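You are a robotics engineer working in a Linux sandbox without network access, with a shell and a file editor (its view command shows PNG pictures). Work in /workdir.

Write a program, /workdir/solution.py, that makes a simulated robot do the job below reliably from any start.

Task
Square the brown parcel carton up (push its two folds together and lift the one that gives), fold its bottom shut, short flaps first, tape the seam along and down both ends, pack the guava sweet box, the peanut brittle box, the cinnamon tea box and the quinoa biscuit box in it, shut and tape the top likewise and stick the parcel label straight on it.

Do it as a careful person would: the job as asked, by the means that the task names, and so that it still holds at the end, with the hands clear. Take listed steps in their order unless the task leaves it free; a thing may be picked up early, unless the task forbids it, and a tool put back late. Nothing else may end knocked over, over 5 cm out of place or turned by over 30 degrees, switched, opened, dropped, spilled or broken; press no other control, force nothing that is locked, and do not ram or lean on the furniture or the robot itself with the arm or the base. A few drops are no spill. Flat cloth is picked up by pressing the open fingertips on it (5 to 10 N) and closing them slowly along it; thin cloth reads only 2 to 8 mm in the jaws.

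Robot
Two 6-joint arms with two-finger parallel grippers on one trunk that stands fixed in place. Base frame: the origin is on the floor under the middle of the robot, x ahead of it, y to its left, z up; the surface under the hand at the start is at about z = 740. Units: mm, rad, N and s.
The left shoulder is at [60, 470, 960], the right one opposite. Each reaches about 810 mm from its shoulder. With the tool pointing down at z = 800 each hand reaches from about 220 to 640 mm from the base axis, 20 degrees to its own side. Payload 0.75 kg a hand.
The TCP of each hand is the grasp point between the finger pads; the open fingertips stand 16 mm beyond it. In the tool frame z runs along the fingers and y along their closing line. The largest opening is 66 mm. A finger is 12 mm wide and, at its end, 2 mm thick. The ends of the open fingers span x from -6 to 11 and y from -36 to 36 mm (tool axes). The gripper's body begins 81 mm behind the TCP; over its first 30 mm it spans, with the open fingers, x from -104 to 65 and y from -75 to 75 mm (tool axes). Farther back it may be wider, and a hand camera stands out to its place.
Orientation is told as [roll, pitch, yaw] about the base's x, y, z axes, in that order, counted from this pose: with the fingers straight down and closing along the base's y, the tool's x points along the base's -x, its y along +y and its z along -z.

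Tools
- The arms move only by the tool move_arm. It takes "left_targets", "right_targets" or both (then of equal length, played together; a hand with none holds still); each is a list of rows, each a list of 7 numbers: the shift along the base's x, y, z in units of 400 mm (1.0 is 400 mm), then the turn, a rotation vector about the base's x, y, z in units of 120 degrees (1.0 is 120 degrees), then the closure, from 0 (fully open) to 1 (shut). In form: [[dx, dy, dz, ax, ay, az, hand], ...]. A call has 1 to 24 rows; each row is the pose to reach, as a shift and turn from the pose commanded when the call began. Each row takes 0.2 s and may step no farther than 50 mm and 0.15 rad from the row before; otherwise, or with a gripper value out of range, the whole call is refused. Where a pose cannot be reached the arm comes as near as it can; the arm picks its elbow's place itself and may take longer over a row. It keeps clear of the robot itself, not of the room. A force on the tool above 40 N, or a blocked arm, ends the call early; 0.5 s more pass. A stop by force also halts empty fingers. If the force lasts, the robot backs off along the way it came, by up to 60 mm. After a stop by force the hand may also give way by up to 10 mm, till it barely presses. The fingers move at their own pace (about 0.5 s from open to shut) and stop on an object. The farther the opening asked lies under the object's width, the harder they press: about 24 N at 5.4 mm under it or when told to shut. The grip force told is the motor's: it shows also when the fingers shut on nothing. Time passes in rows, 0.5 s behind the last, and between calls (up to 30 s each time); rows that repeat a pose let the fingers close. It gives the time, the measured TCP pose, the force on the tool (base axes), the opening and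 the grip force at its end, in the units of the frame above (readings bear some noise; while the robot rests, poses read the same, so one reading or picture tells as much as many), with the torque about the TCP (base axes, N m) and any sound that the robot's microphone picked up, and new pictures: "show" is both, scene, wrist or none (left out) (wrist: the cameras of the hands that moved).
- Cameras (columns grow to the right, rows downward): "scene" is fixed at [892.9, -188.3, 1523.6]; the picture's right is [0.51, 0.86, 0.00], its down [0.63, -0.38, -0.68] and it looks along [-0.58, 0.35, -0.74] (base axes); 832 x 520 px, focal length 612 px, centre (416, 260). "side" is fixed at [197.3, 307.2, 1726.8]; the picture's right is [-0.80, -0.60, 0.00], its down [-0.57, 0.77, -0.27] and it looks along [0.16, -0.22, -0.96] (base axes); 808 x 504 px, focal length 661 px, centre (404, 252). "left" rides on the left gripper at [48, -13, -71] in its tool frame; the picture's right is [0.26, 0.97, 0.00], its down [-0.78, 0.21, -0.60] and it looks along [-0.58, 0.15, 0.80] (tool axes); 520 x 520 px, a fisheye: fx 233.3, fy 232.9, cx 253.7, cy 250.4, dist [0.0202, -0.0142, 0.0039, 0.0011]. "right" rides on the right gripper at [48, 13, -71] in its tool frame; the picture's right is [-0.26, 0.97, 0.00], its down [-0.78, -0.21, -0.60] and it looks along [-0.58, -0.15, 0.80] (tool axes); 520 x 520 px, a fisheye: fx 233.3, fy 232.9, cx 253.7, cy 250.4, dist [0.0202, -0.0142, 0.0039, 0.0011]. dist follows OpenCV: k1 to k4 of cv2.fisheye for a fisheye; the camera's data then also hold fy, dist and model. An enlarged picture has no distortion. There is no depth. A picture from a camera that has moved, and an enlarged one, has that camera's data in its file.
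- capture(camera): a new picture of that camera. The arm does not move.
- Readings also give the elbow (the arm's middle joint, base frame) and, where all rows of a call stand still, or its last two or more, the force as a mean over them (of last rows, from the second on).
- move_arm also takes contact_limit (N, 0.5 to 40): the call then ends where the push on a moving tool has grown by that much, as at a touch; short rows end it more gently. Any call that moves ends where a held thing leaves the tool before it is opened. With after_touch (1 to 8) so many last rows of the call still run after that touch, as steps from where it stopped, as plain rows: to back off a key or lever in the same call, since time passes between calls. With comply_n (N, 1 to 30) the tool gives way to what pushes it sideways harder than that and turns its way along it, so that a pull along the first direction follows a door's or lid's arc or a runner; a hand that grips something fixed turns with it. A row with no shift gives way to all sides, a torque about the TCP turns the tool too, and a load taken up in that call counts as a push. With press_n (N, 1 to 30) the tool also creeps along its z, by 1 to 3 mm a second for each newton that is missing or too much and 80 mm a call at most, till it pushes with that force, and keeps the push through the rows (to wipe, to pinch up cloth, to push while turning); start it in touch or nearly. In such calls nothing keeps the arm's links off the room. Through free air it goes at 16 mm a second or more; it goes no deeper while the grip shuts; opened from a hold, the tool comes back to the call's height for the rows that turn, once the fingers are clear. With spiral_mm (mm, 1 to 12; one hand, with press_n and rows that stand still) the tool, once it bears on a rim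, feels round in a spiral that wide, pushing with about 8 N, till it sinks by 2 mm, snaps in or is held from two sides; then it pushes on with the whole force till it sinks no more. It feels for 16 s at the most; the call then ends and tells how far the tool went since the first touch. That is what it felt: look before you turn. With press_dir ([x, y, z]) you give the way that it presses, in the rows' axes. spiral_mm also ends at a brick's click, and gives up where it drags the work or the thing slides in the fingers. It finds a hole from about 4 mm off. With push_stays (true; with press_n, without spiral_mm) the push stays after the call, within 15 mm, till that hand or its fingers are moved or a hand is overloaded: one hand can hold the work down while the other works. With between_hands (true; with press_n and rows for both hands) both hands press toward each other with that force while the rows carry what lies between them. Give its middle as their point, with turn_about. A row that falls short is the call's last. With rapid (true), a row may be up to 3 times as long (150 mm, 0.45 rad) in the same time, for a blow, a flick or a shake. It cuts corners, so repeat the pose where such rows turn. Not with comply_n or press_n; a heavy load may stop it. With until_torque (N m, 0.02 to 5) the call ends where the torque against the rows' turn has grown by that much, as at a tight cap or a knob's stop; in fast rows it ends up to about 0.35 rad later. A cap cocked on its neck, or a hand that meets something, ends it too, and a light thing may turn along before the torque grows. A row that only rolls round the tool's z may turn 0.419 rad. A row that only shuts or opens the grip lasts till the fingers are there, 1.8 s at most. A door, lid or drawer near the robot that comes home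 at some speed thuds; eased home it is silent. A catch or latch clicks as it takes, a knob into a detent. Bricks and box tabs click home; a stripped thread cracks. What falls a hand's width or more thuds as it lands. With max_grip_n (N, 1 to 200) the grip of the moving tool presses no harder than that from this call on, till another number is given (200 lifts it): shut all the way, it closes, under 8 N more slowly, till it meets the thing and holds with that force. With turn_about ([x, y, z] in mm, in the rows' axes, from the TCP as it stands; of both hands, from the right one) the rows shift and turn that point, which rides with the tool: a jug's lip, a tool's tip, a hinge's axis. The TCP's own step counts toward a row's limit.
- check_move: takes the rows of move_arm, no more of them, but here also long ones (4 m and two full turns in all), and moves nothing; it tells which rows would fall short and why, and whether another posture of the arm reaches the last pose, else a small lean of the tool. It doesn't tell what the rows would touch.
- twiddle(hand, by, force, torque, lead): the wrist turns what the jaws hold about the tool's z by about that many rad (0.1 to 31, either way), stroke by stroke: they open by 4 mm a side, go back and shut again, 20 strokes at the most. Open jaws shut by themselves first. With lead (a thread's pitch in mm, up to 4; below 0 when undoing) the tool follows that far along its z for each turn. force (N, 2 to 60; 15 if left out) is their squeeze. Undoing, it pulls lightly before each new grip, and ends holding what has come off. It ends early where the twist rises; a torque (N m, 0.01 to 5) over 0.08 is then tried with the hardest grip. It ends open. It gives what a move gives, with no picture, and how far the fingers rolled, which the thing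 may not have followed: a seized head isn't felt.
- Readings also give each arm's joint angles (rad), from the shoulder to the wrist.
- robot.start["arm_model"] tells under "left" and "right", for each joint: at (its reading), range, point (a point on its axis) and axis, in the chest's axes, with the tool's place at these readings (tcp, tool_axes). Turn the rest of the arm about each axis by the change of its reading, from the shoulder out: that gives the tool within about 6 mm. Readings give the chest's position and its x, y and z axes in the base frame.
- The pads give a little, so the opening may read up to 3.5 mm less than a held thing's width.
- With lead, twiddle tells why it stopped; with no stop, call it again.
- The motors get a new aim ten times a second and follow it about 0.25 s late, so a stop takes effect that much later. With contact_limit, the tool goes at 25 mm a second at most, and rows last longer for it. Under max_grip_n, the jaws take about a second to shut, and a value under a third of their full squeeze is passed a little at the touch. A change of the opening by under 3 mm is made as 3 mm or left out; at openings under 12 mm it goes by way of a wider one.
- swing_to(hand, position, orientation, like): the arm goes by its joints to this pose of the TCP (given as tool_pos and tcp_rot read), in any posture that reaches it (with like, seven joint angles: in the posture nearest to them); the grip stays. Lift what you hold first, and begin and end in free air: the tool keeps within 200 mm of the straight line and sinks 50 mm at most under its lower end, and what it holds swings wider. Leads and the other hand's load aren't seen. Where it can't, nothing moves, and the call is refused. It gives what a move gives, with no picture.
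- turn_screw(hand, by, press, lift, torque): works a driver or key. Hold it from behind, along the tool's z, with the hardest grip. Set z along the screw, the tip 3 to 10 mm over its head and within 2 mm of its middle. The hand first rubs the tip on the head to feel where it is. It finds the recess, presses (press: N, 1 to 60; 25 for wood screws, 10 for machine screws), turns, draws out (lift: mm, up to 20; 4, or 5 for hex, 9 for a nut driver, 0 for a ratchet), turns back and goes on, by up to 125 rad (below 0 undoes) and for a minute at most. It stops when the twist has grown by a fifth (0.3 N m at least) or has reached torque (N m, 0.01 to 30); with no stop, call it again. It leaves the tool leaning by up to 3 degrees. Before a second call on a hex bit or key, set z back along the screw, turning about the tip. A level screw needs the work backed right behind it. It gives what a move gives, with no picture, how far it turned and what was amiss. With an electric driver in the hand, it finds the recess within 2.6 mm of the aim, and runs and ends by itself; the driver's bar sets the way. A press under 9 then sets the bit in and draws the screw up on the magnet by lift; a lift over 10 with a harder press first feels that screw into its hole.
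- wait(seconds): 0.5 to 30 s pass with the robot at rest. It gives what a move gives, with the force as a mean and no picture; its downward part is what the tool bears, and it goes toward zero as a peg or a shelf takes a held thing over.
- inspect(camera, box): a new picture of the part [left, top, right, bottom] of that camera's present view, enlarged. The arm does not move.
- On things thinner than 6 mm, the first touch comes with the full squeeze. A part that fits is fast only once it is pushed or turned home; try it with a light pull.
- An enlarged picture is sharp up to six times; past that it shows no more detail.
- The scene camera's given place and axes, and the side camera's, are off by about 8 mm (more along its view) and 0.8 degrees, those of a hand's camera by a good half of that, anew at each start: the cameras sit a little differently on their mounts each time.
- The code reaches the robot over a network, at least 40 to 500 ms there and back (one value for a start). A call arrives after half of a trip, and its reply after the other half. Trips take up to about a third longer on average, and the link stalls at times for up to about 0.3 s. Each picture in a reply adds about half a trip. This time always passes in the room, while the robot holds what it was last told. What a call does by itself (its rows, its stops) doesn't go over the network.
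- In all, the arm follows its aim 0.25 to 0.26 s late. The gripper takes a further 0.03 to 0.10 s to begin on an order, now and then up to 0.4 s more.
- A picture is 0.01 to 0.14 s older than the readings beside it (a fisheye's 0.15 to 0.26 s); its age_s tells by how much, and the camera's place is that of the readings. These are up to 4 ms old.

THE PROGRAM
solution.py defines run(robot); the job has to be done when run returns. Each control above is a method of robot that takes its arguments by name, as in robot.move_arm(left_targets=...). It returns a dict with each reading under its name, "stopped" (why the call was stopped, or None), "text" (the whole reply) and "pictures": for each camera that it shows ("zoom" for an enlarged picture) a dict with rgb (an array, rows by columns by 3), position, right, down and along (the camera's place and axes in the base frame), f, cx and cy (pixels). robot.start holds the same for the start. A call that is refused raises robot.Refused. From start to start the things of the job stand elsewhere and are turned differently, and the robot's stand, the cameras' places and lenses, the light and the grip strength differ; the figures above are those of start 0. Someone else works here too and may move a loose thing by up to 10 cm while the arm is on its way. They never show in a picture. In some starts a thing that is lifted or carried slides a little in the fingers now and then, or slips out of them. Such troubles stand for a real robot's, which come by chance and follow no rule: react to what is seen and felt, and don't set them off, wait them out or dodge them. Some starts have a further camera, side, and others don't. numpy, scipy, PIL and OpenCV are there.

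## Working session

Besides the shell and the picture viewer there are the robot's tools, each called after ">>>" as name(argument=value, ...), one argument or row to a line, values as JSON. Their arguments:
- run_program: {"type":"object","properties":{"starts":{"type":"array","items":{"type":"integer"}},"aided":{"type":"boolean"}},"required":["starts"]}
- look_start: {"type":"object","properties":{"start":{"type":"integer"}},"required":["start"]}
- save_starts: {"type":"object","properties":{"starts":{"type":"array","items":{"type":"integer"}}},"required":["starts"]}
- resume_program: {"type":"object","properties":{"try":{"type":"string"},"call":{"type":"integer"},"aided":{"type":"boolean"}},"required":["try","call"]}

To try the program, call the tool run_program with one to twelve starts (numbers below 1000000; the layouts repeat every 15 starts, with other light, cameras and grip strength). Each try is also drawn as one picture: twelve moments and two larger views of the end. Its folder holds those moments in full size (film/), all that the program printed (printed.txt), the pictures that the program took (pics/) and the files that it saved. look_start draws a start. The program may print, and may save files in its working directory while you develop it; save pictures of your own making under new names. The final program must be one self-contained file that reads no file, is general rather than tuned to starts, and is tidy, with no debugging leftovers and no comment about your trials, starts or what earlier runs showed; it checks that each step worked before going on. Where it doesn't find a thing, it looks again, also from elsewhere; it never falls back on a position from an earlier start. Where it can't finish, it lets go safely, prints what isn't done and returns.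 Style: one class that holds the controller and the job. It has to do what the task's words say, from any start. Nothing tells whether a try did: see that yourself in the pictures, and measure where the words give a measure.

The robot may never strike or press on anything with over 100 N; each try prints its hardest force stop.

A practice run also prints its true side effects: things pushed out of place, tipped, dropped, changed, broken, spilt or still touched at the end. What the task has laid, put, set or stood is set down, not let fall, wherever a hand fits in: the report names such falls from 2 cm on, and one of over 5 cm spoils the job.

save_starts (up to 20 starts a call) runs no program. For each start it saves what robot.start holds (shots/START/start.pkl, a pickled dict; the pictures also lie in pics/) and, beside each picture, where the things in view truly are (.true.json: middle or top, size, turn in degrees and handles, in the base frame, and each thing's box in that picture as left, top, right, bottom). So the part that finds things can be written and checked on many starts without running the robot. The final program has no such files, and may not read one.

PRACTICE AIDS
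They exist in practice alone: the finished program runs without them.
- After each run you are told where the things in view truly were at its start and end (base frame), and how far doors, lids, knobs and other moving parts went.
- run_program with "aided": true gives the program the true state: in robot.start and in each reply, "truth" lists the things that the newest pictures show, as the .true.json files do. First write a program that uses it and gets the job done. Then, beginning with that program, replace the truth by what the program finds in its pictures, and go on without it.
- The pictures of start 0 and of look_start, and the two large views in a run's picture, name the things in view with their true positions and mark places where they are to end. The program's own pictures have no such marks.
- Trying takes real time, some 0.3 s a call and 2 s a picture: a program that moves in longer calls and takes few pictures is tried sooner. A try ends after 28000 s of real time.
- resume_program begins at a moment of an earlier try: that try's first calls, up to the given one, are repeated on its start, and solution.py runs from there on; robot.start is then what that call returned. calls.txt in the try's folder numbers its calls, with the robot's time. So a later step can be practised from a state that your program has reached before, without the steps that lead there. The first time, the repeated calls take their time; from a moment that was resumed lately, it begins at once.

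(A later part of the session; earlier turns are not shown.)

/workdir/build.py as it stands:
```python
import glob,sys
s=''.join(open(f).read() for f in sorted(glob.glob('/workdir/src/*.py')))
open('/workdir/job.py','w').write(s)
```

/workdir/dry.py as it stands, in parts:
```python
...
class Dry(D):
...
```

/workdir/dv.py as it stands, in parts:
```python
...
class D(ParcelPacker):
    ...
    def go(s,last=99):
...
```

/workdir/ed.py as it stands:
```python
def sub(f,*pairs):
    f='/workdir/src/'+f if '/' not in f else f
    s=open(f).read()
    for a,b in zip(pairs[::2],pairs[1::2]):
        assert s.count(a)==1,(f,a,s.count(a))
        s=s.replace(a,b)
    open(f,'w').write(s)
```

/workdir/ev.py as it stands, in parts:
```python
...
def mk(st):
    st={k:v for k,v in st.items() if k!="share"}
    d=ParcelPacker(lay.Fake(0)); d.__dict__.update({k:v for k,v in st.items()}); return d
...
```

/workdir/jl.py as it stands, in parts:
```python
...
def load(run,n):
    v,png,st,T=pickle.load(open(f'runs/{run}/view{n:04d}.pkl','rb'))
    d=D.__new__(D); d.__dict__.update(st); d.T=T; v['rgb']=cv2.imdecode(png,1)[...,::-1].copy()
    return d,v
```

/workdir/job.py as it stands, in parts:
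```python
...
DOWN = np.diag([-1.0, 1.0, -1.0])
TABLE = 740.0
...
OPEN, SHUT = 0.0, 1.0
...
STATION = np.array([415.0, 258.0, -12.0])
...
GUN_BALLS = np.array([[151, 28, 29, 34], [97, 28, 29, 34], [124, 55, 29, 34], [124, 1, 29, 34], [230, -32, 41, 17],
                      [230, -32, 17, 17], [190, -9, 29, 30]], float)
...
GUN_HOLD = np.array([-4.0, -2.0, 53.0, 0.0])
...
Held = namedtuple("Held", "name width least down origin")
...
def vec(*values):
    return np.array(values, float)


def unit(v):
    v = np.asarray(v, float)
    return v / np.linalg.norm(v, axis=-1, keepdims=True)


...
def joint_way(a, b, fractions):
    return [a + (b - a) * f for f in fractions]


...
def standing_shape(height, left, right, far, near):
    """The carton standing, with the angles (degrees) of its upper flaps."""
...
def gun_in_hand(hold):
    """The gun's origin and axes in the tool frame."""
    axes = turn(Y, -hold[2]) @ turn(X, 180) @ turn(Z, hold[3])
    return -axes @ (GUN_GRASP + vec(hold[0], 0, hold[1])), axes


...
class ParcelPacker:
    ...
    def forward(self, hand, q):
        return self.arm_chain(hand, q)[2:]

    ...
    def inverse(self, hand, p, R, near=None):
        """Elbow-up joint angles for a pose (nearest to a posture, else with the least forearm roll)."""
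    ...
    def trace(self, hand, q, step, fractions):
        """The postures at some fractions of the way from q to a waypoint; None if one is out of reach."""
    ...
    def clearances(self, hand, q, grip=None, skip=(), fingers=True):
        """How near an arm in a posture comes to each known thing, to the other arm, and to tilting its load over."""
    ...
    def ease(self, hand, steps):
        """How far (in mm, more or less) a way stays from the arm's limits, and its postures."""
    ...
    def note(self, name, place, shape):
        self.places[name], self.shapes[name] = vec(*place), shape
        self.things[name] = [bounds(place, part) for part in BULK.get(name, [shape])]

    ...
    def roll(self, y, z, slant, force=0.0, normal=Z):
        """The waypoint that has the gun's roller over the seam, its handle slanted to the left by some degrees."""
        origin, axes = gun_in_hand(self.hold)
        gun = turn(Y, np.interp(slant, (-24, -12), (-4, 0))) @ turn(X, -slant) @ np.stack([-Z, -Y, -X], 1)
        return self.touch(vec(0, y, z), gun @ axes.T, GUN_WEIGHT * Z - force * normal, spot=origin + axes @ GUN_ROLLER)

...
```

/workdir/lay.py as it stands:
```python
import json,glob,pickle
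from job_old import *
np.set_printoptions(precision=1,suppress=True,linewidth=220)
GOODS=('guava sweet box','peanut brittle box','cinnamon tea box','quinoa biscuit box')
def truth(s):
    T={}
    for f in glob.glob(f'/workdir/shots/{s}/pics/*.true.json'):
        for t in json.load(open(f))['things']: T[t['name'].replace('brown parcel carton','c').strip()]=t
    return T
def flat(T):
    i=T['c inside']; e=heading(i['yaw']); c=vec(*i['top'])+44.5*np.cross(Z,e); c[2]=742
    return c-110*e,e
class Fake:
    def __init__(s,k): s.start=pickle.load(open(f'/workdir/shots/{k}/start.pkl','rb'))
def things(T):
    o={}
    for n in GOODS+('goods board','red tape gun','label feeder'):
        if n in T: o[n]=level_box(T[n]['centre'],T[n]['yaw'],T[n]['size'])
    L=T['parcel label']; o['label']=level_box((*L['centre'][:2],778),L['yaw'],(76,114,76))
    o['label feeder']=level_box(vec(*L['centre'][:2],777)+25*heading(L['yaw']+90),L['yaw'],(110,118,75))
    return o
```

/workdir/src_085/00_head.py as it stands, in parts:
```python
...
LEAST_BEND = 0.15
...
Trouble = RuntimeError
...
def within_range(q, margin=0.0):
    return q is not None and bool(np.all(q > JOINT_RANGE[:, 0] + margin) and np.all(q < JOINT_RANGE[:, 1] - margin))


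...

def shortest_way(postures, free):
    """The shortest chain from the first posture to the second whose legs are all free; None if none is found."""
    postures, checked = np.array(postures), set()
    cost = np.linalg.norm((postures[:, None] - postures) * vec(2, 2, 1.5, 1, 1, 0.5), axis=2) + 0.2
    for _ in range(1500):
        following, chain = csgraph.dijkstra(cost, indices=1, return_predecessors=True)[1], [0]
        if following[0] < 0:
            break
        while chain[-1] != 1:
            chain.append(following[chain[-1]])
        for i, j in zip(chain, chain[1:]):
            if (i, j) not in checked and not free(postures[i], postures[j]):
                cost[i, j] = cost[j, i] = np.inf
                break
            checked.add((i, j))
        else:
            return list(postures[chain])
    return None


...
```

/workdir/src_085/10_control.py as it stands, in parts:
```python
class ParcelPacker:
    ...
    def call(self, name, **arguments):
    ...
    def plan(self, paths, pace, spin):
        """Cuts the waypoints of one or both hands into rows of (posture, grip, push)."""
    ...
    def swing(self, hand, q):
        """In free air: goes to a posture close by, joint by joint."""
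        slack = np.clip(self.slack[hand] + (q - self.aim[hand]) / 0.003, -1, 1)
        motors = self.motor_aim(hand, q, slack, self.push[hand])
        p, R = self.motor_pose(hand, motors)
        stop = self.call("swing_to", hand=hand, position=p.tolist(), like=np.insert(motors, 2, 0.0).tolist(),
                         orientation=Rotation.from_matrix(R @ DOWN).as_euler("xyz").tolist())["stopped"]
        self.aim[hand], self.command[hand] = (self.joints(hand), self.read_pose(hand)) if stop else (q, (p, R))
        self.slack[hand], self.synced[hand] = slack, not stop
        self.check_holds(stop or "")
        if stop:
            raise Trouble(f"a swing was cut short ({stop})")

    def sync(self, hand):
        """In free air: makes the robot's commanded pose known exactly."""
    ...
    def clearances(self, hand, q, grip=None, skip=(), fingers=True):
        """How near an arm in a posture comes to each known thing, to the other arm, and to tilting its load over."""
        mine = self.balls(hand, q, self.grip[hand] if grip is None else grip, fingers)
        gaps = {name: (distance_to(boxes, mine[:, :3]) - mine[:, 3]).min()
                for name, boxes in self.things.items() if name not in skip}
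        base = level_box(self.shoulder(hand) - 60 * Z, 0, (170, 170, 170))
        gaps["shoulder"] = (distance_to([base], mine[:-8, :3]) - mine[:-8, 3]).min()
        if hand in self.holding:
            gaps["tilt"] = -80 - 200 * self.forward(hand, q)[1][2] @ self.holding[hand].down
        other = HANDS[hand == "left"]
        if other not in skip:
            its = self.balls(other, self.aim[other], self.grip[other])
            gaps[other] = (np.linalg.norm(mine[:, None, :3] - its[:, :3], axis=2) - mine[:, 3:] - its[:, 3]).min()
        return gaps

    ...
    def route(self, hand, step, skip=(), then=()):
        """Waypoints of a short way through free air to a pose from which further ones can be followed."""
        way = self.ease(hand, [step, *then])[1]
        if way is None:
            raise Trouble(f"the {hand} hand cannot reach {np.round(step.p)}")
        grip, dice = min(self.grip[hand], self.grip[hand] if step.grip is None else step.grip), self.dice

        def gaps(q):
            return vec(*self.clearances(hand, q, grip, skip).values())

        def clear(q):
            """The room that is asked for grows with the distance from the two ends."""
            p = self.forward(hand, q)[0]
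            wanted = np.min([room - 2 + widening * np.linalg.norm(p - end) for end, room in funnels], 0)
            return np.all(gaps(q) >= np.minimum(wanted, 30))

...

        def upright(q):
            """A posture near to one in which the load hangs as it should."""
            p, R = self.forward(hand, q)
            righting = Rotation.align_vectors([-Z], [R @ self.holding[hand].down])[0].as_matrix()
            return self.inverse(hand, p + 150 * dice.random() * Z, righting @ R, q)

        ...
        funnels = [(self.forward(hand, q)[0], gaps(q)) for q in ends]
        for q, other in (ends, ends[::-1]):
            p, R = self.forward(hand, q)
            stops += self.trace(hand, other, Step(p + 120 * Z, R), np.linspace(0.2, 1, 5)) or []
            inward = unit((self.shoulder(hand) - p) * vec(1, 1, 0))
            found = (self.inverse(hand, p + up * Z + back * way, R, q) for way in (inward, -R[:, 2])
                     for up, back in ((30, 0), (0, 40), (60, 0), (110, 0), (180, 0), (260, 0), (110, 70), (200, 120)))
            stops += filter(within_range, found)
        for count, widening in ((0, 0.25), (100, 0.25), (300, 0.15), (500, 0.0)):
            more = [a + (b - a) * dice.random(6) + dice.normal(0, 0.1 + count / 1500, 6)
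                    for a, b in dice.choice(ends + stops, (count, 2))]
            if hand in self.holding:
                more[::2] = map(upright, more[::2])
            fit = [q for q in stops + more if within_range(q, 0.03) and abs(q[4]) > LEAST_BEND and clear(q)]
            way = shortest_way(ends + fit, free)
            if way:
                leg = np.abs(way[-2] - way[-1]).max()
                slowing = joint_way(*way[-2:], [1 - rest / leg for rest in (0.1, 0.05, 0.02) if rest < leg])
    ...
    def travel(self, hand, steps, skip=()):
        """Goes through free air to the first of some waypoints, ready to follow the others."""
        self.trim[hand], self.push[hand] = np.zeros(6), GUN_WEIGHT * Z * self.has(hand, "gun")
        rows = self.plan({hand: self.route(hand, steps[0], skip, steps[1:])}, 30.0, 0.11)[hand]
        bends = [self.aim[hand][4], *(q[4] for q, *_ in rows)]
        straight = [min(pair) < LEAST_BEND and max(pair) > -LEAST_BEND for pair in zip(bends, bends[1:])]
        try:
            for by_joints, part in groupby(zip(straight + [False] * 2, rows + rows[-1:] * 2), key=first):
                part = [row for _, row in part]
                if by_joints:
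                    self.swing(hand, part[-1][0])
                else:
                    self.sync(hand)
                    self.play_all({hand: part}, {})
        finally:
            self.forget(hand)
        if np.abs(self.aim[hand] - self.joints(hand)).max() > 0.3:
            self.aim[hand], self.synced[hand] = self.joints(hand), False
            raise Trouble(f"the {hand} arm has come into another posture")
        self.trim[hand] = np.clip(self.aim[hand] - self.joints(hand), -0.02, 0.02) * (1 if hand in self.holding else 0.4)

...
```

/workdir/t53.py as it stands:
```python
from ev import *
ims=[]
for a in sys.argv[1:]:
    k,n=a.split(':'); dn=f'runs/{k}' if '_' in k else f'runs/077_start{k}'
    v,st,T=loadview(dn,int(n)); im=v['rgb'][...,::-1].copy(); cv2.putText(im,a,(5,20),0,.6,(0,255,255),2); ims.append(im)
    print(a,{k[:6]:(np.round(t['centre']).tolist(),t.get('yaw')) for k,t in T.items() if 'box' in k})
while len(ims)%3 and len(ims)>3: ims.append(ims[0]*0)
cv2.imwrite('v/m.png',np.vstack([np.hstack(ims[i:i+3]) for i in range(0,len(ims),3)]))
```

```bash
cd /workdir && cat > t64.py <<'E'
from ev import *
def setup(dn,st):
    d=mk(pickle.load(open(glob.glob(f'{dn}/s{st:02d}*.ck')[0],'rb')))
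    o,a=gun_in_hand(GUN_HOLD); d.load['left']=np.c_[o+GUN_BALLS[:,:3]@a.T,GUN_BALLS[:,3]]; d.hold=GUN_HOLD
    d.holding={'left':Held('gun',22,16,unit((-.15,0,1)),d.gun_home[1])}; d.things.pop('gun',None); d.grip['left']=SHUT
    d.aim['right']=d.inverse('right',vec(300,-400,1100),DOWN)
    d.note('carton',d.places['carton'],standing_shape(d.rim,90,90,50,50))
    return d
def low(d,q):
    p,R=d.forward('left',q); load=d.load['left']; return ((p+load[:,:3]@R.T)[:,2]-load[:,3]).min()-TABLE
if __name__=='__main__':
  for dn in sorted(glob.glob('runs/085_*')):
    d=setup(dn,8); above,grasp=d.gun_home[1]
    qa=d.ease('left',[above,grasp])[1][0]; d.aim['left']=qa
    steps=[d.roll(215,62-d.rim,40),d.roll(124,-48,85),d.roll(0,14,10),d.roll(-134,-46,-24)]
    qb=d.ease('left',steps)[1][0]
    W=d.trace('left',qa,steps[0],np.linspace(0,1,9))
    print(dn[-2:],np.round(np.degrees(qa)),np.round(np.degrees(qb)),above.p,steps[0].p)
    print('    joint',[(int(low(d,q)),int(d.clearances('left',q)['carton'])) for q in joint_way(qa,qb,np.linspace(0,1,6))],'cart',W and (np.round(np.degrees(W[-1]-qb)).max(),[(int(low(d,q)),int(d.clearances('left',q)['carton'])) for q in W[::2]]))
E
python3 t64.py
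```

```text
54 [-15.   7. 138. 115.  14.  50.] [-35.  16. 101.  56.  71. -56.] [450.6 524.4 856. ] [491.6 579.3 974.2]
    joint [(51, 56), (102, 79), (117, 60), (103, 14), (73, 16), (45, 68)] cart (np.float64(-0.0), [(51, 56), (89, 74), (90, 2), (67, 9), (44, 68)])
55 [ -10.   16.  130. -156.   17.  -17.] [-39.   9. 111.  58.  69. -58.] [512.5 575.7 856. ] [457.7 586.3 974.2]
    joint [(77, 95), (101, 133), (67, 171), (-13, 199), (-58, 141), (45, 68)] cart None
56 [-36.   6. 139.  82.  31.  58.] [-38.   9. 110.  58.  69. -57.] [403.5 595.5 856. ] [459.4 580.9 974.2]
    joint [(51, 141), (76, 82), (80, 27), (71, 16), (56, 38), (45, 68)] cart (np.float64(0.0), [(51, 141), (81, 68), (80, 19), (61, 28), (45, 68)])
57 [  -9.   12.  138. -155.   21.  -16.] [-37.  13. 106.  57.  70. -58.] [471.1 566.6 856. ] [472.5 579.9 974.2]
    joint [(77, 83), (102, 118), (69, 158), (-12, 188), (-57, 132), (45, 68)] cart None
58 [  -4.   10.  134. -126.   10.  -45.] [-38.   9. 111.  58.  68. -58.] [474.5 529.7 856. ] [457.1 582.6 974.2]
    joint [(51, 54), (76, 88), (40, 125), (-37, 165), (-58, 121), (45, 68)] cart None
59 [-16.   4. 143. 137.  11.  34.] [-40.   9. 112.  58.  68. -58.] [424.6 551.2 856. ] [447.4 591.4 974.2]
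    joint [(51, 73), (112, 95), (134, 89), (118, 37), (81, 20), (45, 68)] cart (np.float64(0.0), [(51, 73), (91, 97), (92, 17), (68, 14), (45, 68)])
60 [-29.   2. 146. 106.  20.  49.] [-34.  15. 103.  56.  72. -57.] [399.7 576.4 856. ] [491.6 563.5 974.2]
    joint [(51, 114), (95, 121), (107, 57), (94, 14), (68, 31), (45, 68)] cart (np.float64(-0.0), [(51, 114), (93, 98), (94, 26), (69, 22), (45, 68)])
61 [-27.   7. 139. 118.  14.  48.] [-38.  11. 109.  58.  68. -58.] [428.6 608.8 856. ] [465.8 584.2 974.2]
    joint [(51, 130), (99, 141), (114, 101), (100, 37), (72, 36), (45, 68)] cart (np.float64(0.0), [(51, 130), (95, 140), (97, 47), (71, 29), (45, 68)])
62 [-22.   1. 148. 119.  17.  43.] [-35.  13. 106.  57.  69. -57.] [396.7 558.2 856. ] [476.6 573.2 974.2]
    joint [(51, 93), (102, 108), (118, 56), (104, 6), (74, 23), (45, 68)] cart (np.float64(0.0), [(51, 93), (91, 82), (93, 14), (68, 17), (45, 68)])
63 [ -10.   18.  126. -155.   15.  -19.] [-45.   2. 121.  59.  67. -60.] [518.5 567.2 856. ] [397.3 593.5 974.2]
    joint [(77, 78), (101, 131), (68, 170), (-13, 200), (-57, 144), (45, 68)] cart None
64 [-25.   9. 135. 104.  15.  59.] [-34.  14. 103.  57.  70. -56.] [449.2 597.9 856. ] [486.4 570.4 974.2]
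    joint [(51, 131), (92, 141), (104, 90), (91, 29), (66, 36), (45, 68)] cart (np.float64(-0.0), [(51, 131), (94, 138), (96, 46), (70, 29), (45, 68)])
65 [-39.   4. 142.  98.  22.  55.] [-35.  13. 105.  57.  71. -57.] [391.6 640.2 856. ] [481.1 572.9 974.2]
    joint [(51, 167), (87, 172), (97, 92), (85, 44), (63, 47), (45, 68)] cart (np.float64(0.0), [(51, 167), (96, 149), (98, 58), (71, 36), (45, 68)])
```

```bash
cd /workdir && python3 - <<'E'
from ed import sub
sub('00_head.py','''def shortest_way(postures, free):
    """The shortest chain from the first posture to the second whose legs are all free; None if none is found."""
    postures, checked = np.array(postures), set()
    cost = np.linalg.norm((postures[:, None] - postures) * vec(2, 2, 1.5, 1, 1, 0.5), axis=2) + 0.2
''','''def cheapest_way(postures, tolls, free):
    """The cheapest chain from the first posture to the second whose legs are all free; None if none is found."""
    postures, checked = np.array(postures), set()
    cost = np.linalg.norm((postures[:, None] - postures) * vec(2, 2, 1.5, 1, 1, 0.5), axis=2) + 0.2 + tolls[:, None] + tolls
''')
sub('10_control.py','''        for count, widening in ((0, 0.25), (100, 0.25), (300, 0.15), (500, 0.0)):
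''','''        for count, widening in ((200 * laden, 0.25), (100, 0.25), (300, 0.15), (500, 0.0)):
''','''            if hand in self.holding:
                more[::2] = map(upright, more[::2])
            fit = [q for q in stops + more if within_range(q, 0.03) and abs(q[4]) > LEAST_BEND and clear(q)]
            way = shortest_way(ends + fit, free)
''','''            if laden:
                more[::2] = map(upright, more[::2])
            fit = ends + [q for q in stops + more if within_range(q, 0.03) and abs(q[4]) > LEAST_BEND and clear(q)]
            heights = vec(*(self.forward(hand, q)[0][2] for q in fit))
            way = cheapest_way(fit, laden * np.maximum(heights - heights[:2].max(), 0) / 50, free)
''','''        grip, dice = min(self.grip[hand], self.grip[hand] if step.grip is None else step.grip), self.dice
''','''        grip, dice = min(self.grip[hand], self.grip[hand] if step.grip is None else step.grip), self.dice
        laden = hand in self.holding
''','''"""Waypoints of a short way through free air to a pose from which further ones can be followed."""''',
'''"""Waypoints of a short way through free air, low with a load, to a pose from which further ones can be followed."""''',
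'''        """In free air: goes to a posture close by, joint by joint."""
''','''        """In free air: goes to a posture close by, joint by joint. Tells whether the robot has found a way there."""
''','''        stop = self.call("swing_to", hand=hand, position=p.tolist(), like=np.insert(motors, 2, 0.0).tolist(),
                         orientation=Rotation.from_matrix(R @ DOWN).as_euler("xyz").tolist())["stopped"]
''','''        try:
            stop = self.call("swing_to", hand=hand, position=p.tolist(), like=np.insert(motors, 2, 0.0).tolist(),
                             orientation=Rotation.from_matrix(R @ DOWN).as_euler("xyz").tolist())["stopped"]
        except Trouble:
            return False
''','''            raise Trouble(f"a swing was cut short ({stop})")
''','''            raise Trouble(f"a swing was cut short ({stop})")
        return True
''','''                if by_joints:
                    self.swing(hand, part[-1][0])
                else:
''','''                if not (by_joints and self.swing(hand, part[-1][0])):
''')
E
python3 build.py; cat > t65.py <<'E'
from t64 import *
for dn in sorted(glob.glob('runs/085_*')):
  out=[]
  for st in (8,20):
    d=setup(dn,st); above,grasp=d.gun_home[1]
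    d.aim['left']=d.ease('left',[above,grasp])[1][0]
    for steps in ([d.roll(215,62-d.rim,40),d.roll(124,-48,85),d.roll(0,14,10),d.roll(-134,-46,-24)],[above,grasp]):
        t=time.time(); rows=d.plan({'left':d.route('left',steps[0],(),steps[1:])},30.,.11)['left']; Q=[r[0] for r in rows]
        out.append('n%d z%d low%d c%d t%.1f'%(len(Q),max(d.forward('left',q)[0][2] for q in Q)-TABLE,max(low(d,q) for q in Q),min(d.clearances('left',q)['carton'] for q in Q),time.time()-t)); d.aim['left']=Q[-1]
  print(dn[-2:],out)
E
python3 t65.py
```

```text
54 ['n30 z234 low61 c67 t0.2', 'n33 z229 low113 c40 t0.2', 'n33 z234 low135 c55 t0.2', 'n36 z287 low93 c58 t0.4']
55 ['n43 z261 low116 c47 t0.4', 'n58 z237 low118 c63 t0.4', 'n60 z242 low113 c72 t0.6', 'n66 z232 low160 c75 t0.4']
56 ['n31 z234 low98 c68 t0.3', 'n31 z236 low105 c58 t0.3', 'n33 z234 low106 c33 t0.3', 'n35 z229 low83 c48 t0.2']
57 ['n49 z240 low173 c44 t0.5', 'n60 z238 low139 c68 t0.3', 'n46 z253 low117 c61 t0.6', 'n56 z227 low187 c41 t0.3']
58 ['n50 z287 low158 c61 t0.8', 'n48 z278 low153 c54 t0.2', 'n54 z234 low110 c68 t0.4', 'n53 z276 low137 c44 t0.2']
59 ['n54 z267 low244 c33 t0.3', 'n39 z242 low202 c73 t0.4', 'n48 z240 low208 c60 t0.2', 'n42 z231 low113 c75 t0.2']
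60 ['n32 z234 low84 c52 t0.3', 'n32 z234 low136 c54 t0.2', 'n34 z234 low166 c49 t0.4', 'n42 z233 low157 c32 t0.2']
61 ['n45 z234 low114 c60 t0.4', 'n35 z233 low103 c31 t0.3', 'n32 z234 low134 c72 t0.2', 'n34 z235 low166 c58 t0.2']
62 ['n35 z234 low97 c38 t0.3', 'n41 z245 low83 c81 t0.4', 'n37 z234 low73 c72 t0.2', 'n38 z253 low111 c60 t0.4']
63 ['n51 z259 low97 c59 t0.5', 'n52 z246 low140 c37 t0.3', 'n45 z250 low132 c72 t0.7', 'n43 z245 low206 c33 t0.4']
64 ['n32 z234 low101 c54 t0.3', 'n32 z231 low83 c67 t0.2', 'n34 z234 low79 c46 t0.2', 'n38 z233 low134 c38 t0.2']
65 ['n32 z234 low102 c40 t0.3', 'n33 z232 low102 c40 t0.2', 'n32 z234 low121 c30 t0.2', 'n33 z232 low105 c41 t0.2']
```

```bash
cd /workdir && python3 - <<'E'
from ed import sub
sub('10_control.py','''            heights = vec(*(self.forward(hand, q)[0][2] for q in fit))
            way = cheapest_way(fit, laden * np.maximum(heights - heights[:2].max(), 0) / 50, free)
''','''            heights = vec(*map(height, fit))
            way = cheapest_way(fit, np.maximum(heights - heights[:2].max(), 0) / 50, free)
''','''        def upright(q):
''','''        def height(q):
            p, R = self.forward(hand, q)
            return p[2] + np.max(self.load[hand][:, :3] @ R[2], initial=0) if laden else 0.0

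        def upright(q):
''')
sub('10_control.py','''p[2] + np.max(self.load[hand][:, :3] @ R[2], initial=0) if laden else 0.0''','''p[2] + self.load[hand][:, :3].mean(0) @ R[2] if laden else 0.0''')
E
python3 build.py; python3 t65.py; grep -n "self.travel(" src/*.py | wc -l
```

```text
54 ['n30 z234 low61 c67 t0.2', 'n52 z235 low186 c51 t0.3', 'n35 z234 low105 c58 t0.2', 'n35 z232 low82 c72 t0.2']
55 ['n43 z261 low116 c47 t0.3', 'n52 z239 low109 c70 t0.3', 'n43 z284 low161 c72 t0.4', 'n59 z230 low151 c73 t0.2']
56 ['n33 z234 low89 c68 t0.3', 'n32 z231 low100 c40 t0.2', 'n33 z234 low106 c33 t0.2', 'n36 z230 low56 c73 t0.2']
57 ['n45 z240 low101 c44 t0.4', 'n41 z263 low160 c59 t0.2', 'n46 z253 low117 c61 t0.6', 'n41 z270 low176 c75 t0.3']
58 ['n39 z306 low143 c68 t0.8', 'n46 z277 low149 c46 t0.3', 'n56 z234 low110 c68 t0.4', 'n50 z236 low138 c63 t0.2']
59 ['n61 z267 low244 c50 t0.3', 'n55 z249 low212 c71 t0.3', 'n48 z240 low208 c60 t0.3', 'n34 z229 low136 c59 t0.2']
60 ['n32 z234 low84 c52 t0.2', 'n32 z233 low109 c73 t0.2', 'n37 z278 low122 c68 t0.3', 'n34 z257 low112 c75 t0.2']
61 ['n45 z234 low114 c60 t0.4', 'n31 z233 low117 c71 t0.3', 'n34 z234 low84 c72 t0.2', 'n37 z233 low103 c78 t0.2']
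62 ['n35 z234 low97 c38 t0.2', 'n44 z230 low87 c67 t0.2', 'n37 z234 low73 c72 t0.2', 'n35 z233 low100 c54 t0.2']
63 ['n51 z259 low97 c59 t0.4', 'n46 z231 low144 c38 t0.2', 'n45 z250 low132 c72 t0.4', 'n50 z235 low99 c74 t0.2']
64 ['n32 z234 low101 c54 t0.3', 'n40 z231 low90 c40 t0.2', 'n34 z234 low79 c46 t0.2', 'n34 z234 low89 c52 t0.3']
65 ['n32 z234 low102 c40 t0.2', 'n33 z232 low102 c40 t0.2', 'n33 z234 low105 c41 t0.2', 'n33 z232 low105 c41 t0.2']
25
```

```bash
cd /workdir && python3 - <<'E'
from ed import sub
sub('10_control.py','''        laden = hand in self.holding
''','''        laden = hand in self.holding and len(self.load[hand]) > 0
''')
E
python3 build.py; ls runs/085_start55/view06[3-9]* runs/085_start55/view07* | sed 's/.*view0//;s/.pkl//' | tr '\n' ' '; echo; ls runs/080_start37/view* | sed 's/.*view0//;s/.pkl//' | tr '\n' ' '; echo;  ls runs/083_start47/view07* | sed 's/.*view0//;s/.pkl//' | tr '\n' ' '; python3 t53.py 085_start55:633 085_start55:639 085_start55:642 080_start37:358 083_start47:711 083_start47:714
```

```text
630 633 635 637 639 641 643 645 647 649 651 653 655 657 659 661 663 665 667 669 671 673 677 679 681 683 685 687 689 691 693 695 697 699 701 703 705 707 709 712 713 716 721 727 742 743 767 768 770 
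332 334 338 350 352 354 356 358 361 363 366 368 371 373 376 378 381 383 386 388 391 393 396 398 401 403 406 408 411 413 416 418 421 423 
708 709 711 713 715 717 719 722 723 725 727 730 731 733 735 738 739 741 743 746 747 749 751 754 755 757 759 085_start55:633 {'guava ': ([467.0, 282.0, 766.0], 82.0), 'peanut': ([439.0, 182.0, 765.0], -98.0), 'cinnam': ([384.0, 308.0, 767.0], -100.0), 'quinoa': ([356.0, 201.0, 765.0], 74.0)}
085_start55:639 {'guava ': ([467.0, 282.0, 766.0], 82.0), 'peanut': ([439.0, 182.0, 765.0], -98.0), 'cinnam': ([384.0, 308.0, 767.0], -100.0), 'quinoa': ([356.0, 201.0, 765.0], 74.0)}Traceback (most recent call last):
  File "/workdir/t53.py", line 5, in <module>
    v,st,T=loadview(dn,int(n)); im=v['rgb'][...,::-1].copy(); cv2.putText(im,a,(5,20),0,.6,(0,255,255),2); ims.append(im)
           ~~~~~~~~^^^^^^^^^^^
  File "/workdir/ev.py", line 5, in loadview
    v,png,st,T=pickle.load(open(f'{dirn}/view{n:04d}.pkl','rb')); v['rgb']=cv2.imdecode(png,1)[...,::-1].copy(); return v,st,T
                           ~~~~^^^^^^^^^^^^^^^^^^^^^^^^^^^^^^^^
FileNotFoundError: [Errno 2] No such file or directory: 'runs/085_start55/view0642.pkl'
```

```bash
cd /workdir && python3 t53.py 085_start55:633 085_start55:639 085_start55:643 080_start37:358 083_start47:711 083_start47:715 >/dev/null
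```

```text
(no output)
```

View /workdir/v/m.png

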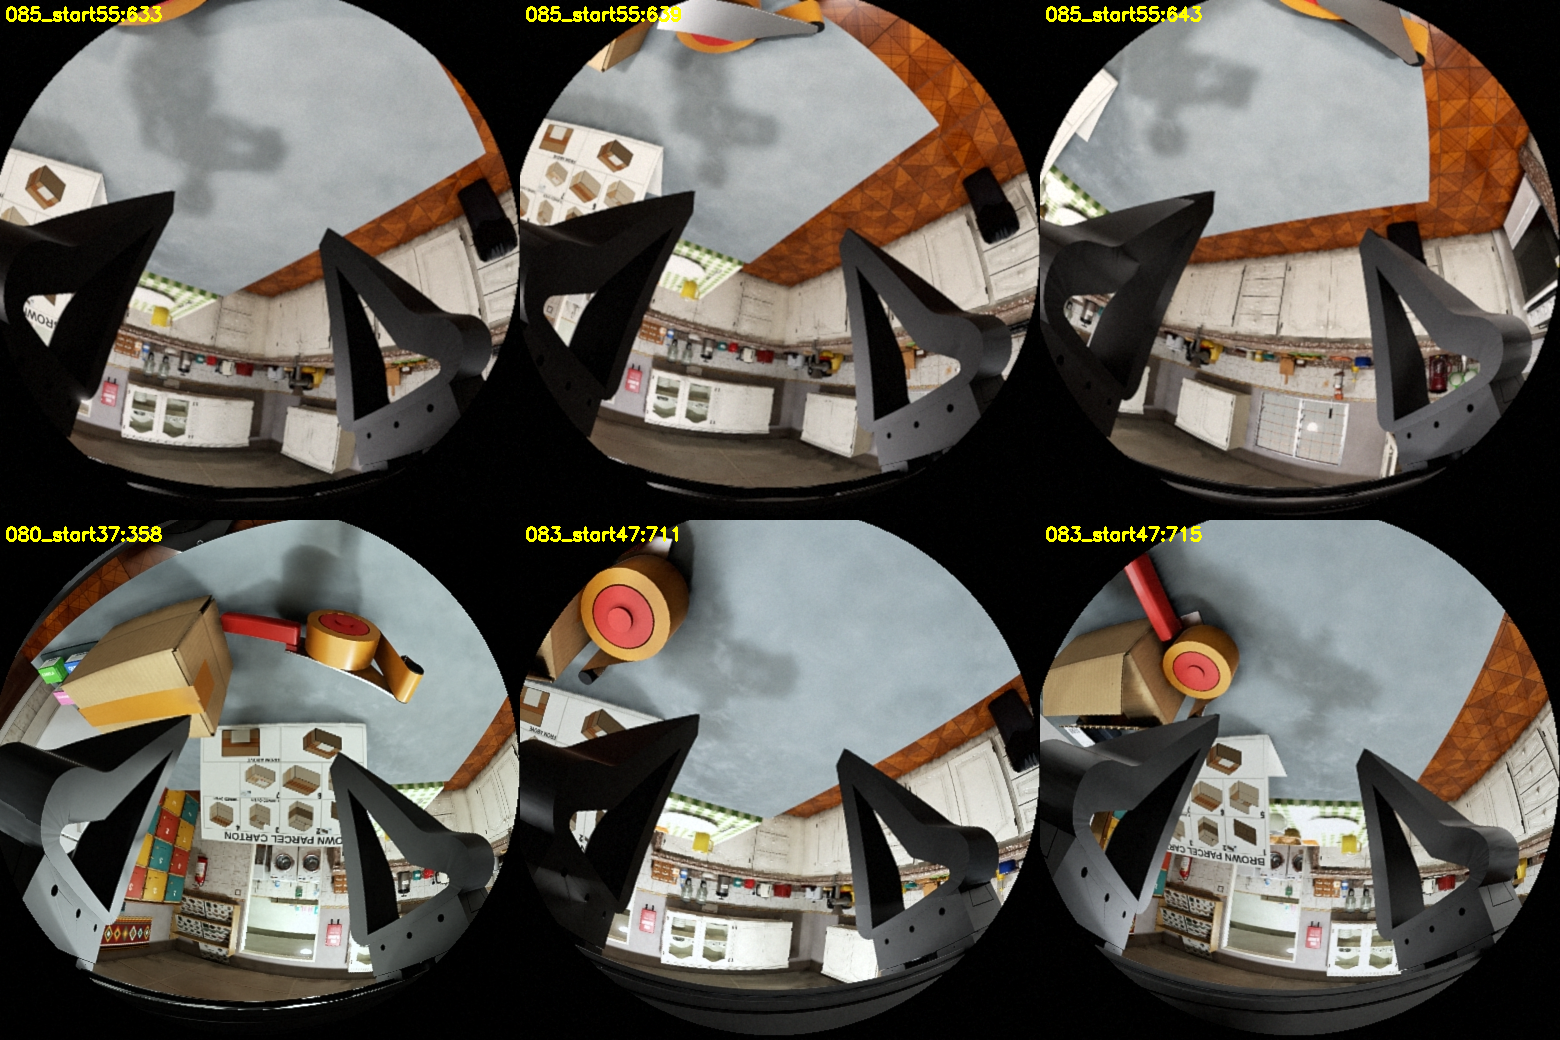

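```bash
cd /workdir && cat dry.py | cut -c1-260
```

```text
import os,sys,io,contextlib
os.environ['DRY']='1'
from dv import *
import lay
from multiprocessing import Pool
class Dry(D):
    def joints(s,h): return s.aim[h] if hasattr(s,'aim') and h in s.aim else s.read_joints(h)
    def sync(s,h): pass
    def swing(s,h,q):
        s.ncall+=1; s.say('   swing',h,np.round(s.aim[h]*57.3),np.round((q-s.aim[h])*57.3),list(s.holding),sys._getframe(2).f_code.co_name); s.aim[h]=q
    def look(s,h): return dict(hand=h)
    def tour(s): s.move(*(Step(vec(330,-300*side_of(h),1040),DOWN,joints=True) for h in HANDS)); return []
    def find(s,name,views,shapes,radius=130.):
        if s.stage==0: p=true_place(s.T0,name); p[2]=wrap(p[2],180); s.note(name,p,shapes[0]); return 0
        if name=='carton' and JIT: s.note(name,s.places[name]+s.rng.uniform(-1,1,3)*JIT*vec(1,1,.4),s.shapes[name])
        return next((i for i,x in enumerate(shapes) if x.shape==s.shapes[name].shape and np.allclose(x,s.shapes[name])),len(shapes)-1)
    def confirm(s,name,*a): return s.places[name]
    def shows_inside(s,name): return True
    def evidence(s,*a): return np.zeros((4,4))
    def silhouette(s,*a): return np.zeros((4,4))
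    def refine(s,v,m,sh,place): return place,0,1
    def see_gun(s): pass
    def share(s,*a): return 0.
    def seek(s,name,*a): return s.places[name],0,1.
    def fit(s,v,m,sh,place): return place,0
    def tape_shows(s,v,e): return np.ones(len(e),bool)
    def width(s,h): return 66*(1-s.grip[h])
    def grasp(s,h,name,*a,**k): s.move(**{h:Step(grip=1-(a[0]+a[1])/132)}); s.holding[h]=Held(name,40,-5,-s.aimed(h)[1][2],a[2] if len(a)>2 else None)
    def play(s,rows,options):
        s.ncall+=1; worst=(999,'',''); lim=(999,)
        for i in range(len(next(iter(rows.values())))):
            for h,path in rows.items(): s.aim[h],s.grip[h],s.push[h]=path[i]
            for h in rows:
                worst=min(worst,(*min((g,n) for n,g in s.clearances(h,s.aim[h],skip=('carton',),fingers=False).items()),h)); q=s.aim[h]
                lim=min(lim,(150*np.minimum(q-JOINT_RANGE[:,0],JOINT_RANGE[:,1]-q).min(),'lim',h),(605.9-np.linalg.norm(s.arm_chain(h,q)[0][3]-s.shoulder(h)),'reach',h))
        fr=sys._getframe(1)
        while fr.f_code.co_name in('play','play_all','move','call'): fr=fr.f_back
        for w in (worst,lim):
            if w[0]<8 and not (w[1] in('table','board') and len(s.load[w[2]])) and w[1]!='tilt' and not (w[1]=='label' and 'label' in fr.f_code.co_name) and not (w[1]=='gun' and fr.f_code.co_name in('take_gun','grasp','release','put_back')): s.say('   near %.0
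        s.reading=dict(s.reading,clock=s.reading['clock']+.2*(i+1)+1.0,left_wrist_torque=[0,0,0])
        if 'tape_right'==fr.f_code.co_name and np.linalg.norm(s.push['left'][:2])>5: s.reading['left_wrist_torque']=list(-.5*s.pose('left')[1][:,2])
        return i+1
JIT=float(os.environ.get('JIT',0))
def one(k):
    f=(glob.glob(f'/workdir/runs/054_start{k}/views.pkl')+glob.glob(f'/workdir/runs/011_start{k}/views.pkl'))[0]
    o=io.StringIO()
    with contextlib.redirect_stdout(o):
        R=lay.Fake(k); R.Refused=KeyError; d=Dry(R); d.T0=pickle.load(open(f,'rb'))[4]; d.rng=np.random.default_rng(k); d.go(int(os.environ.get('LAST',99)))
    return o.getvalue()
if __name__=='__main__':
    ks=[int(a) for a in sys.argv[1:]] or range(15)
    for k,o in zip(ks,Pool(2).map(one,ks)):
        print('--- start',k); print(o if len(ks)==1 else '\n'.join(l for l in o.split('\n') if '==' not in l and l))
```

```bash
cd /workdir && sed -i 's/sys._getframe(2).f_code.co_name); s.aim\[h\]=q$/sys._getframe(2).f_code.co_name); s.aim[h]=q; return True/' dry.py && cat > t66.py <<'E'
from dry import *
def trial(a):
    st,off=a; o=io.StringIO()
    with contextlib.redirect_stdout(o):
        R=lay.Fake(0); R.Refused=KeyError; d=Dry(R); d.__dict__.update({k:v for k,v in pickle.load(open(glob.glob(f'runs/085_start64/s{st:02d}*.ck')[0],'rb')).items() if k!='share'})
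        d.note('carton',STATION+off,d.shapes['carton'])
        try: d.go({7:8,9:11,19:20,21:24}[st])
        except Exception as e: print('FAILED',repr(e))
    t=o.getvalue(); near=[float(l.split()[2]) for l in t.split('\n') if ' near ' in l]
    return 'X' if 'FAILED' in t else '%d'%min(near+[9])
if __name__=='__main__':
  with Pool(2) as P:
    for st in (7,19,9,21):
      for th in (-12,0,12):
        print('stage',st,'turn',th,'| dy=-80,-40,-20,0,20 for dx=-40,-20,0,20,40:',*(' '.join(P.map(trial,[(st,vec(dx,dy,th)) for dy in(-80,-40,-20,0,20)]))+' |' for dx in(-40,-20,0,20,40)),flush=True)
E
OMP_NUM_THREADS=1 timeout 560 python3 t66.py
```

```text
stage 7 turn -12 | dy=-80,-40,-20,0,20 for dx=-40,-20,0,20,40: 9 9 7 -3 X | 9 9 5 -3 X | 9 9 2 -3 X | 9 9 3 X X | 7 9 3 X X |
stage 7 turn 0 | dy=-80,-40,-20,0,20 for dx=-40,-20,0,20,40: X 7 9 9 9 | X 3 9 9 9 | X X 9 9 5 | X X 9 9 1 | X X 3 9 3 |
stage 7 turn 12 | dy=-80,-40,-20,0,20 for dx=-40,-20,0,20,40: X X X X 9 | X X X X 7 | X X X X X | X X X X X | X X X X X |
stage 19 turn -12 | dy=-80,-40,-20,0,20 for dx=-40,-20,0,20,40: -5 -2 -2 -3 X | -5 -3 -3 -3 X | 5 5 3 -3 X | 9 9 3 X X | 9 8 2 X X |
stage 19 turn 0 | dy=-80,-40,-20,0,20 for dx=-40,-20,0,20,40: X 3 3 3 3 | X 9 9 9 9 | X 9 9 9 6 | X 9 9 9 3 | X 9 9 8 X |
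stage 19 turn 12 | dy=-80,-40,-20,0,20 for dx=-40,-20,0,20,40: X X 7 9 9 | X X 1 9 9 | X X X 4 9 | X X X 4 6 | X X X X X |
stage 9 turn -12 | dy=-80,-40,-20,0,20 for dx=-40,-20,0,20,40: 7 3 3 3 3 | 9 7 9 9 5 | 8 6 9 6 6 | 9 6 7 9 9 | 9 9 9 9 9 |
stage 9 turn 0 | dy=-80,-40,-20,0,20 for dx=-40,-20,0,20,40: 2 2 2 2 2 | 9 9 9 9 9 | 9 9 9 9 9 | 9 9 9 9 9 | 9 8 9 9 9 |
stage 9 turn 12 | dy=-80,-40,-20,0,20 for dx=-40,-20,0,20,40: 5 5 5 5 5 | 9 9 7 9 9 | 9 9 9 9 9 | 9 5 7 7 6 | 9 5 7 1 1 |
stage 21 turn -12 | dy=-80,-40,-20,0,20 for dx=-40,-20,0,20,40: 9 9 9 9 9 | 9 9 9 9 9 | 9 9 9 9 3 | 9 9 9 9 X | 9 9 9 5 X |
stage 21 turn 0 | dy=-80,-40,-20,0,20 for dx=-40,-20,0,20,40: 9 9 9 9 9 | 9 9 9 9 9 | 9 9 9 9 7 | 9 9 9 9 1 | 9 9 9 9 X |
stage 21 turn 12 | dy=-80,-40,-20,0,20 for dx=-40,-20,0,20,40: 9 9 9 9 9 | 9 9 9 9 9 | 9 9 9 9 9 | 9 9 9 9 5 | 9 9 9 8 X |
```

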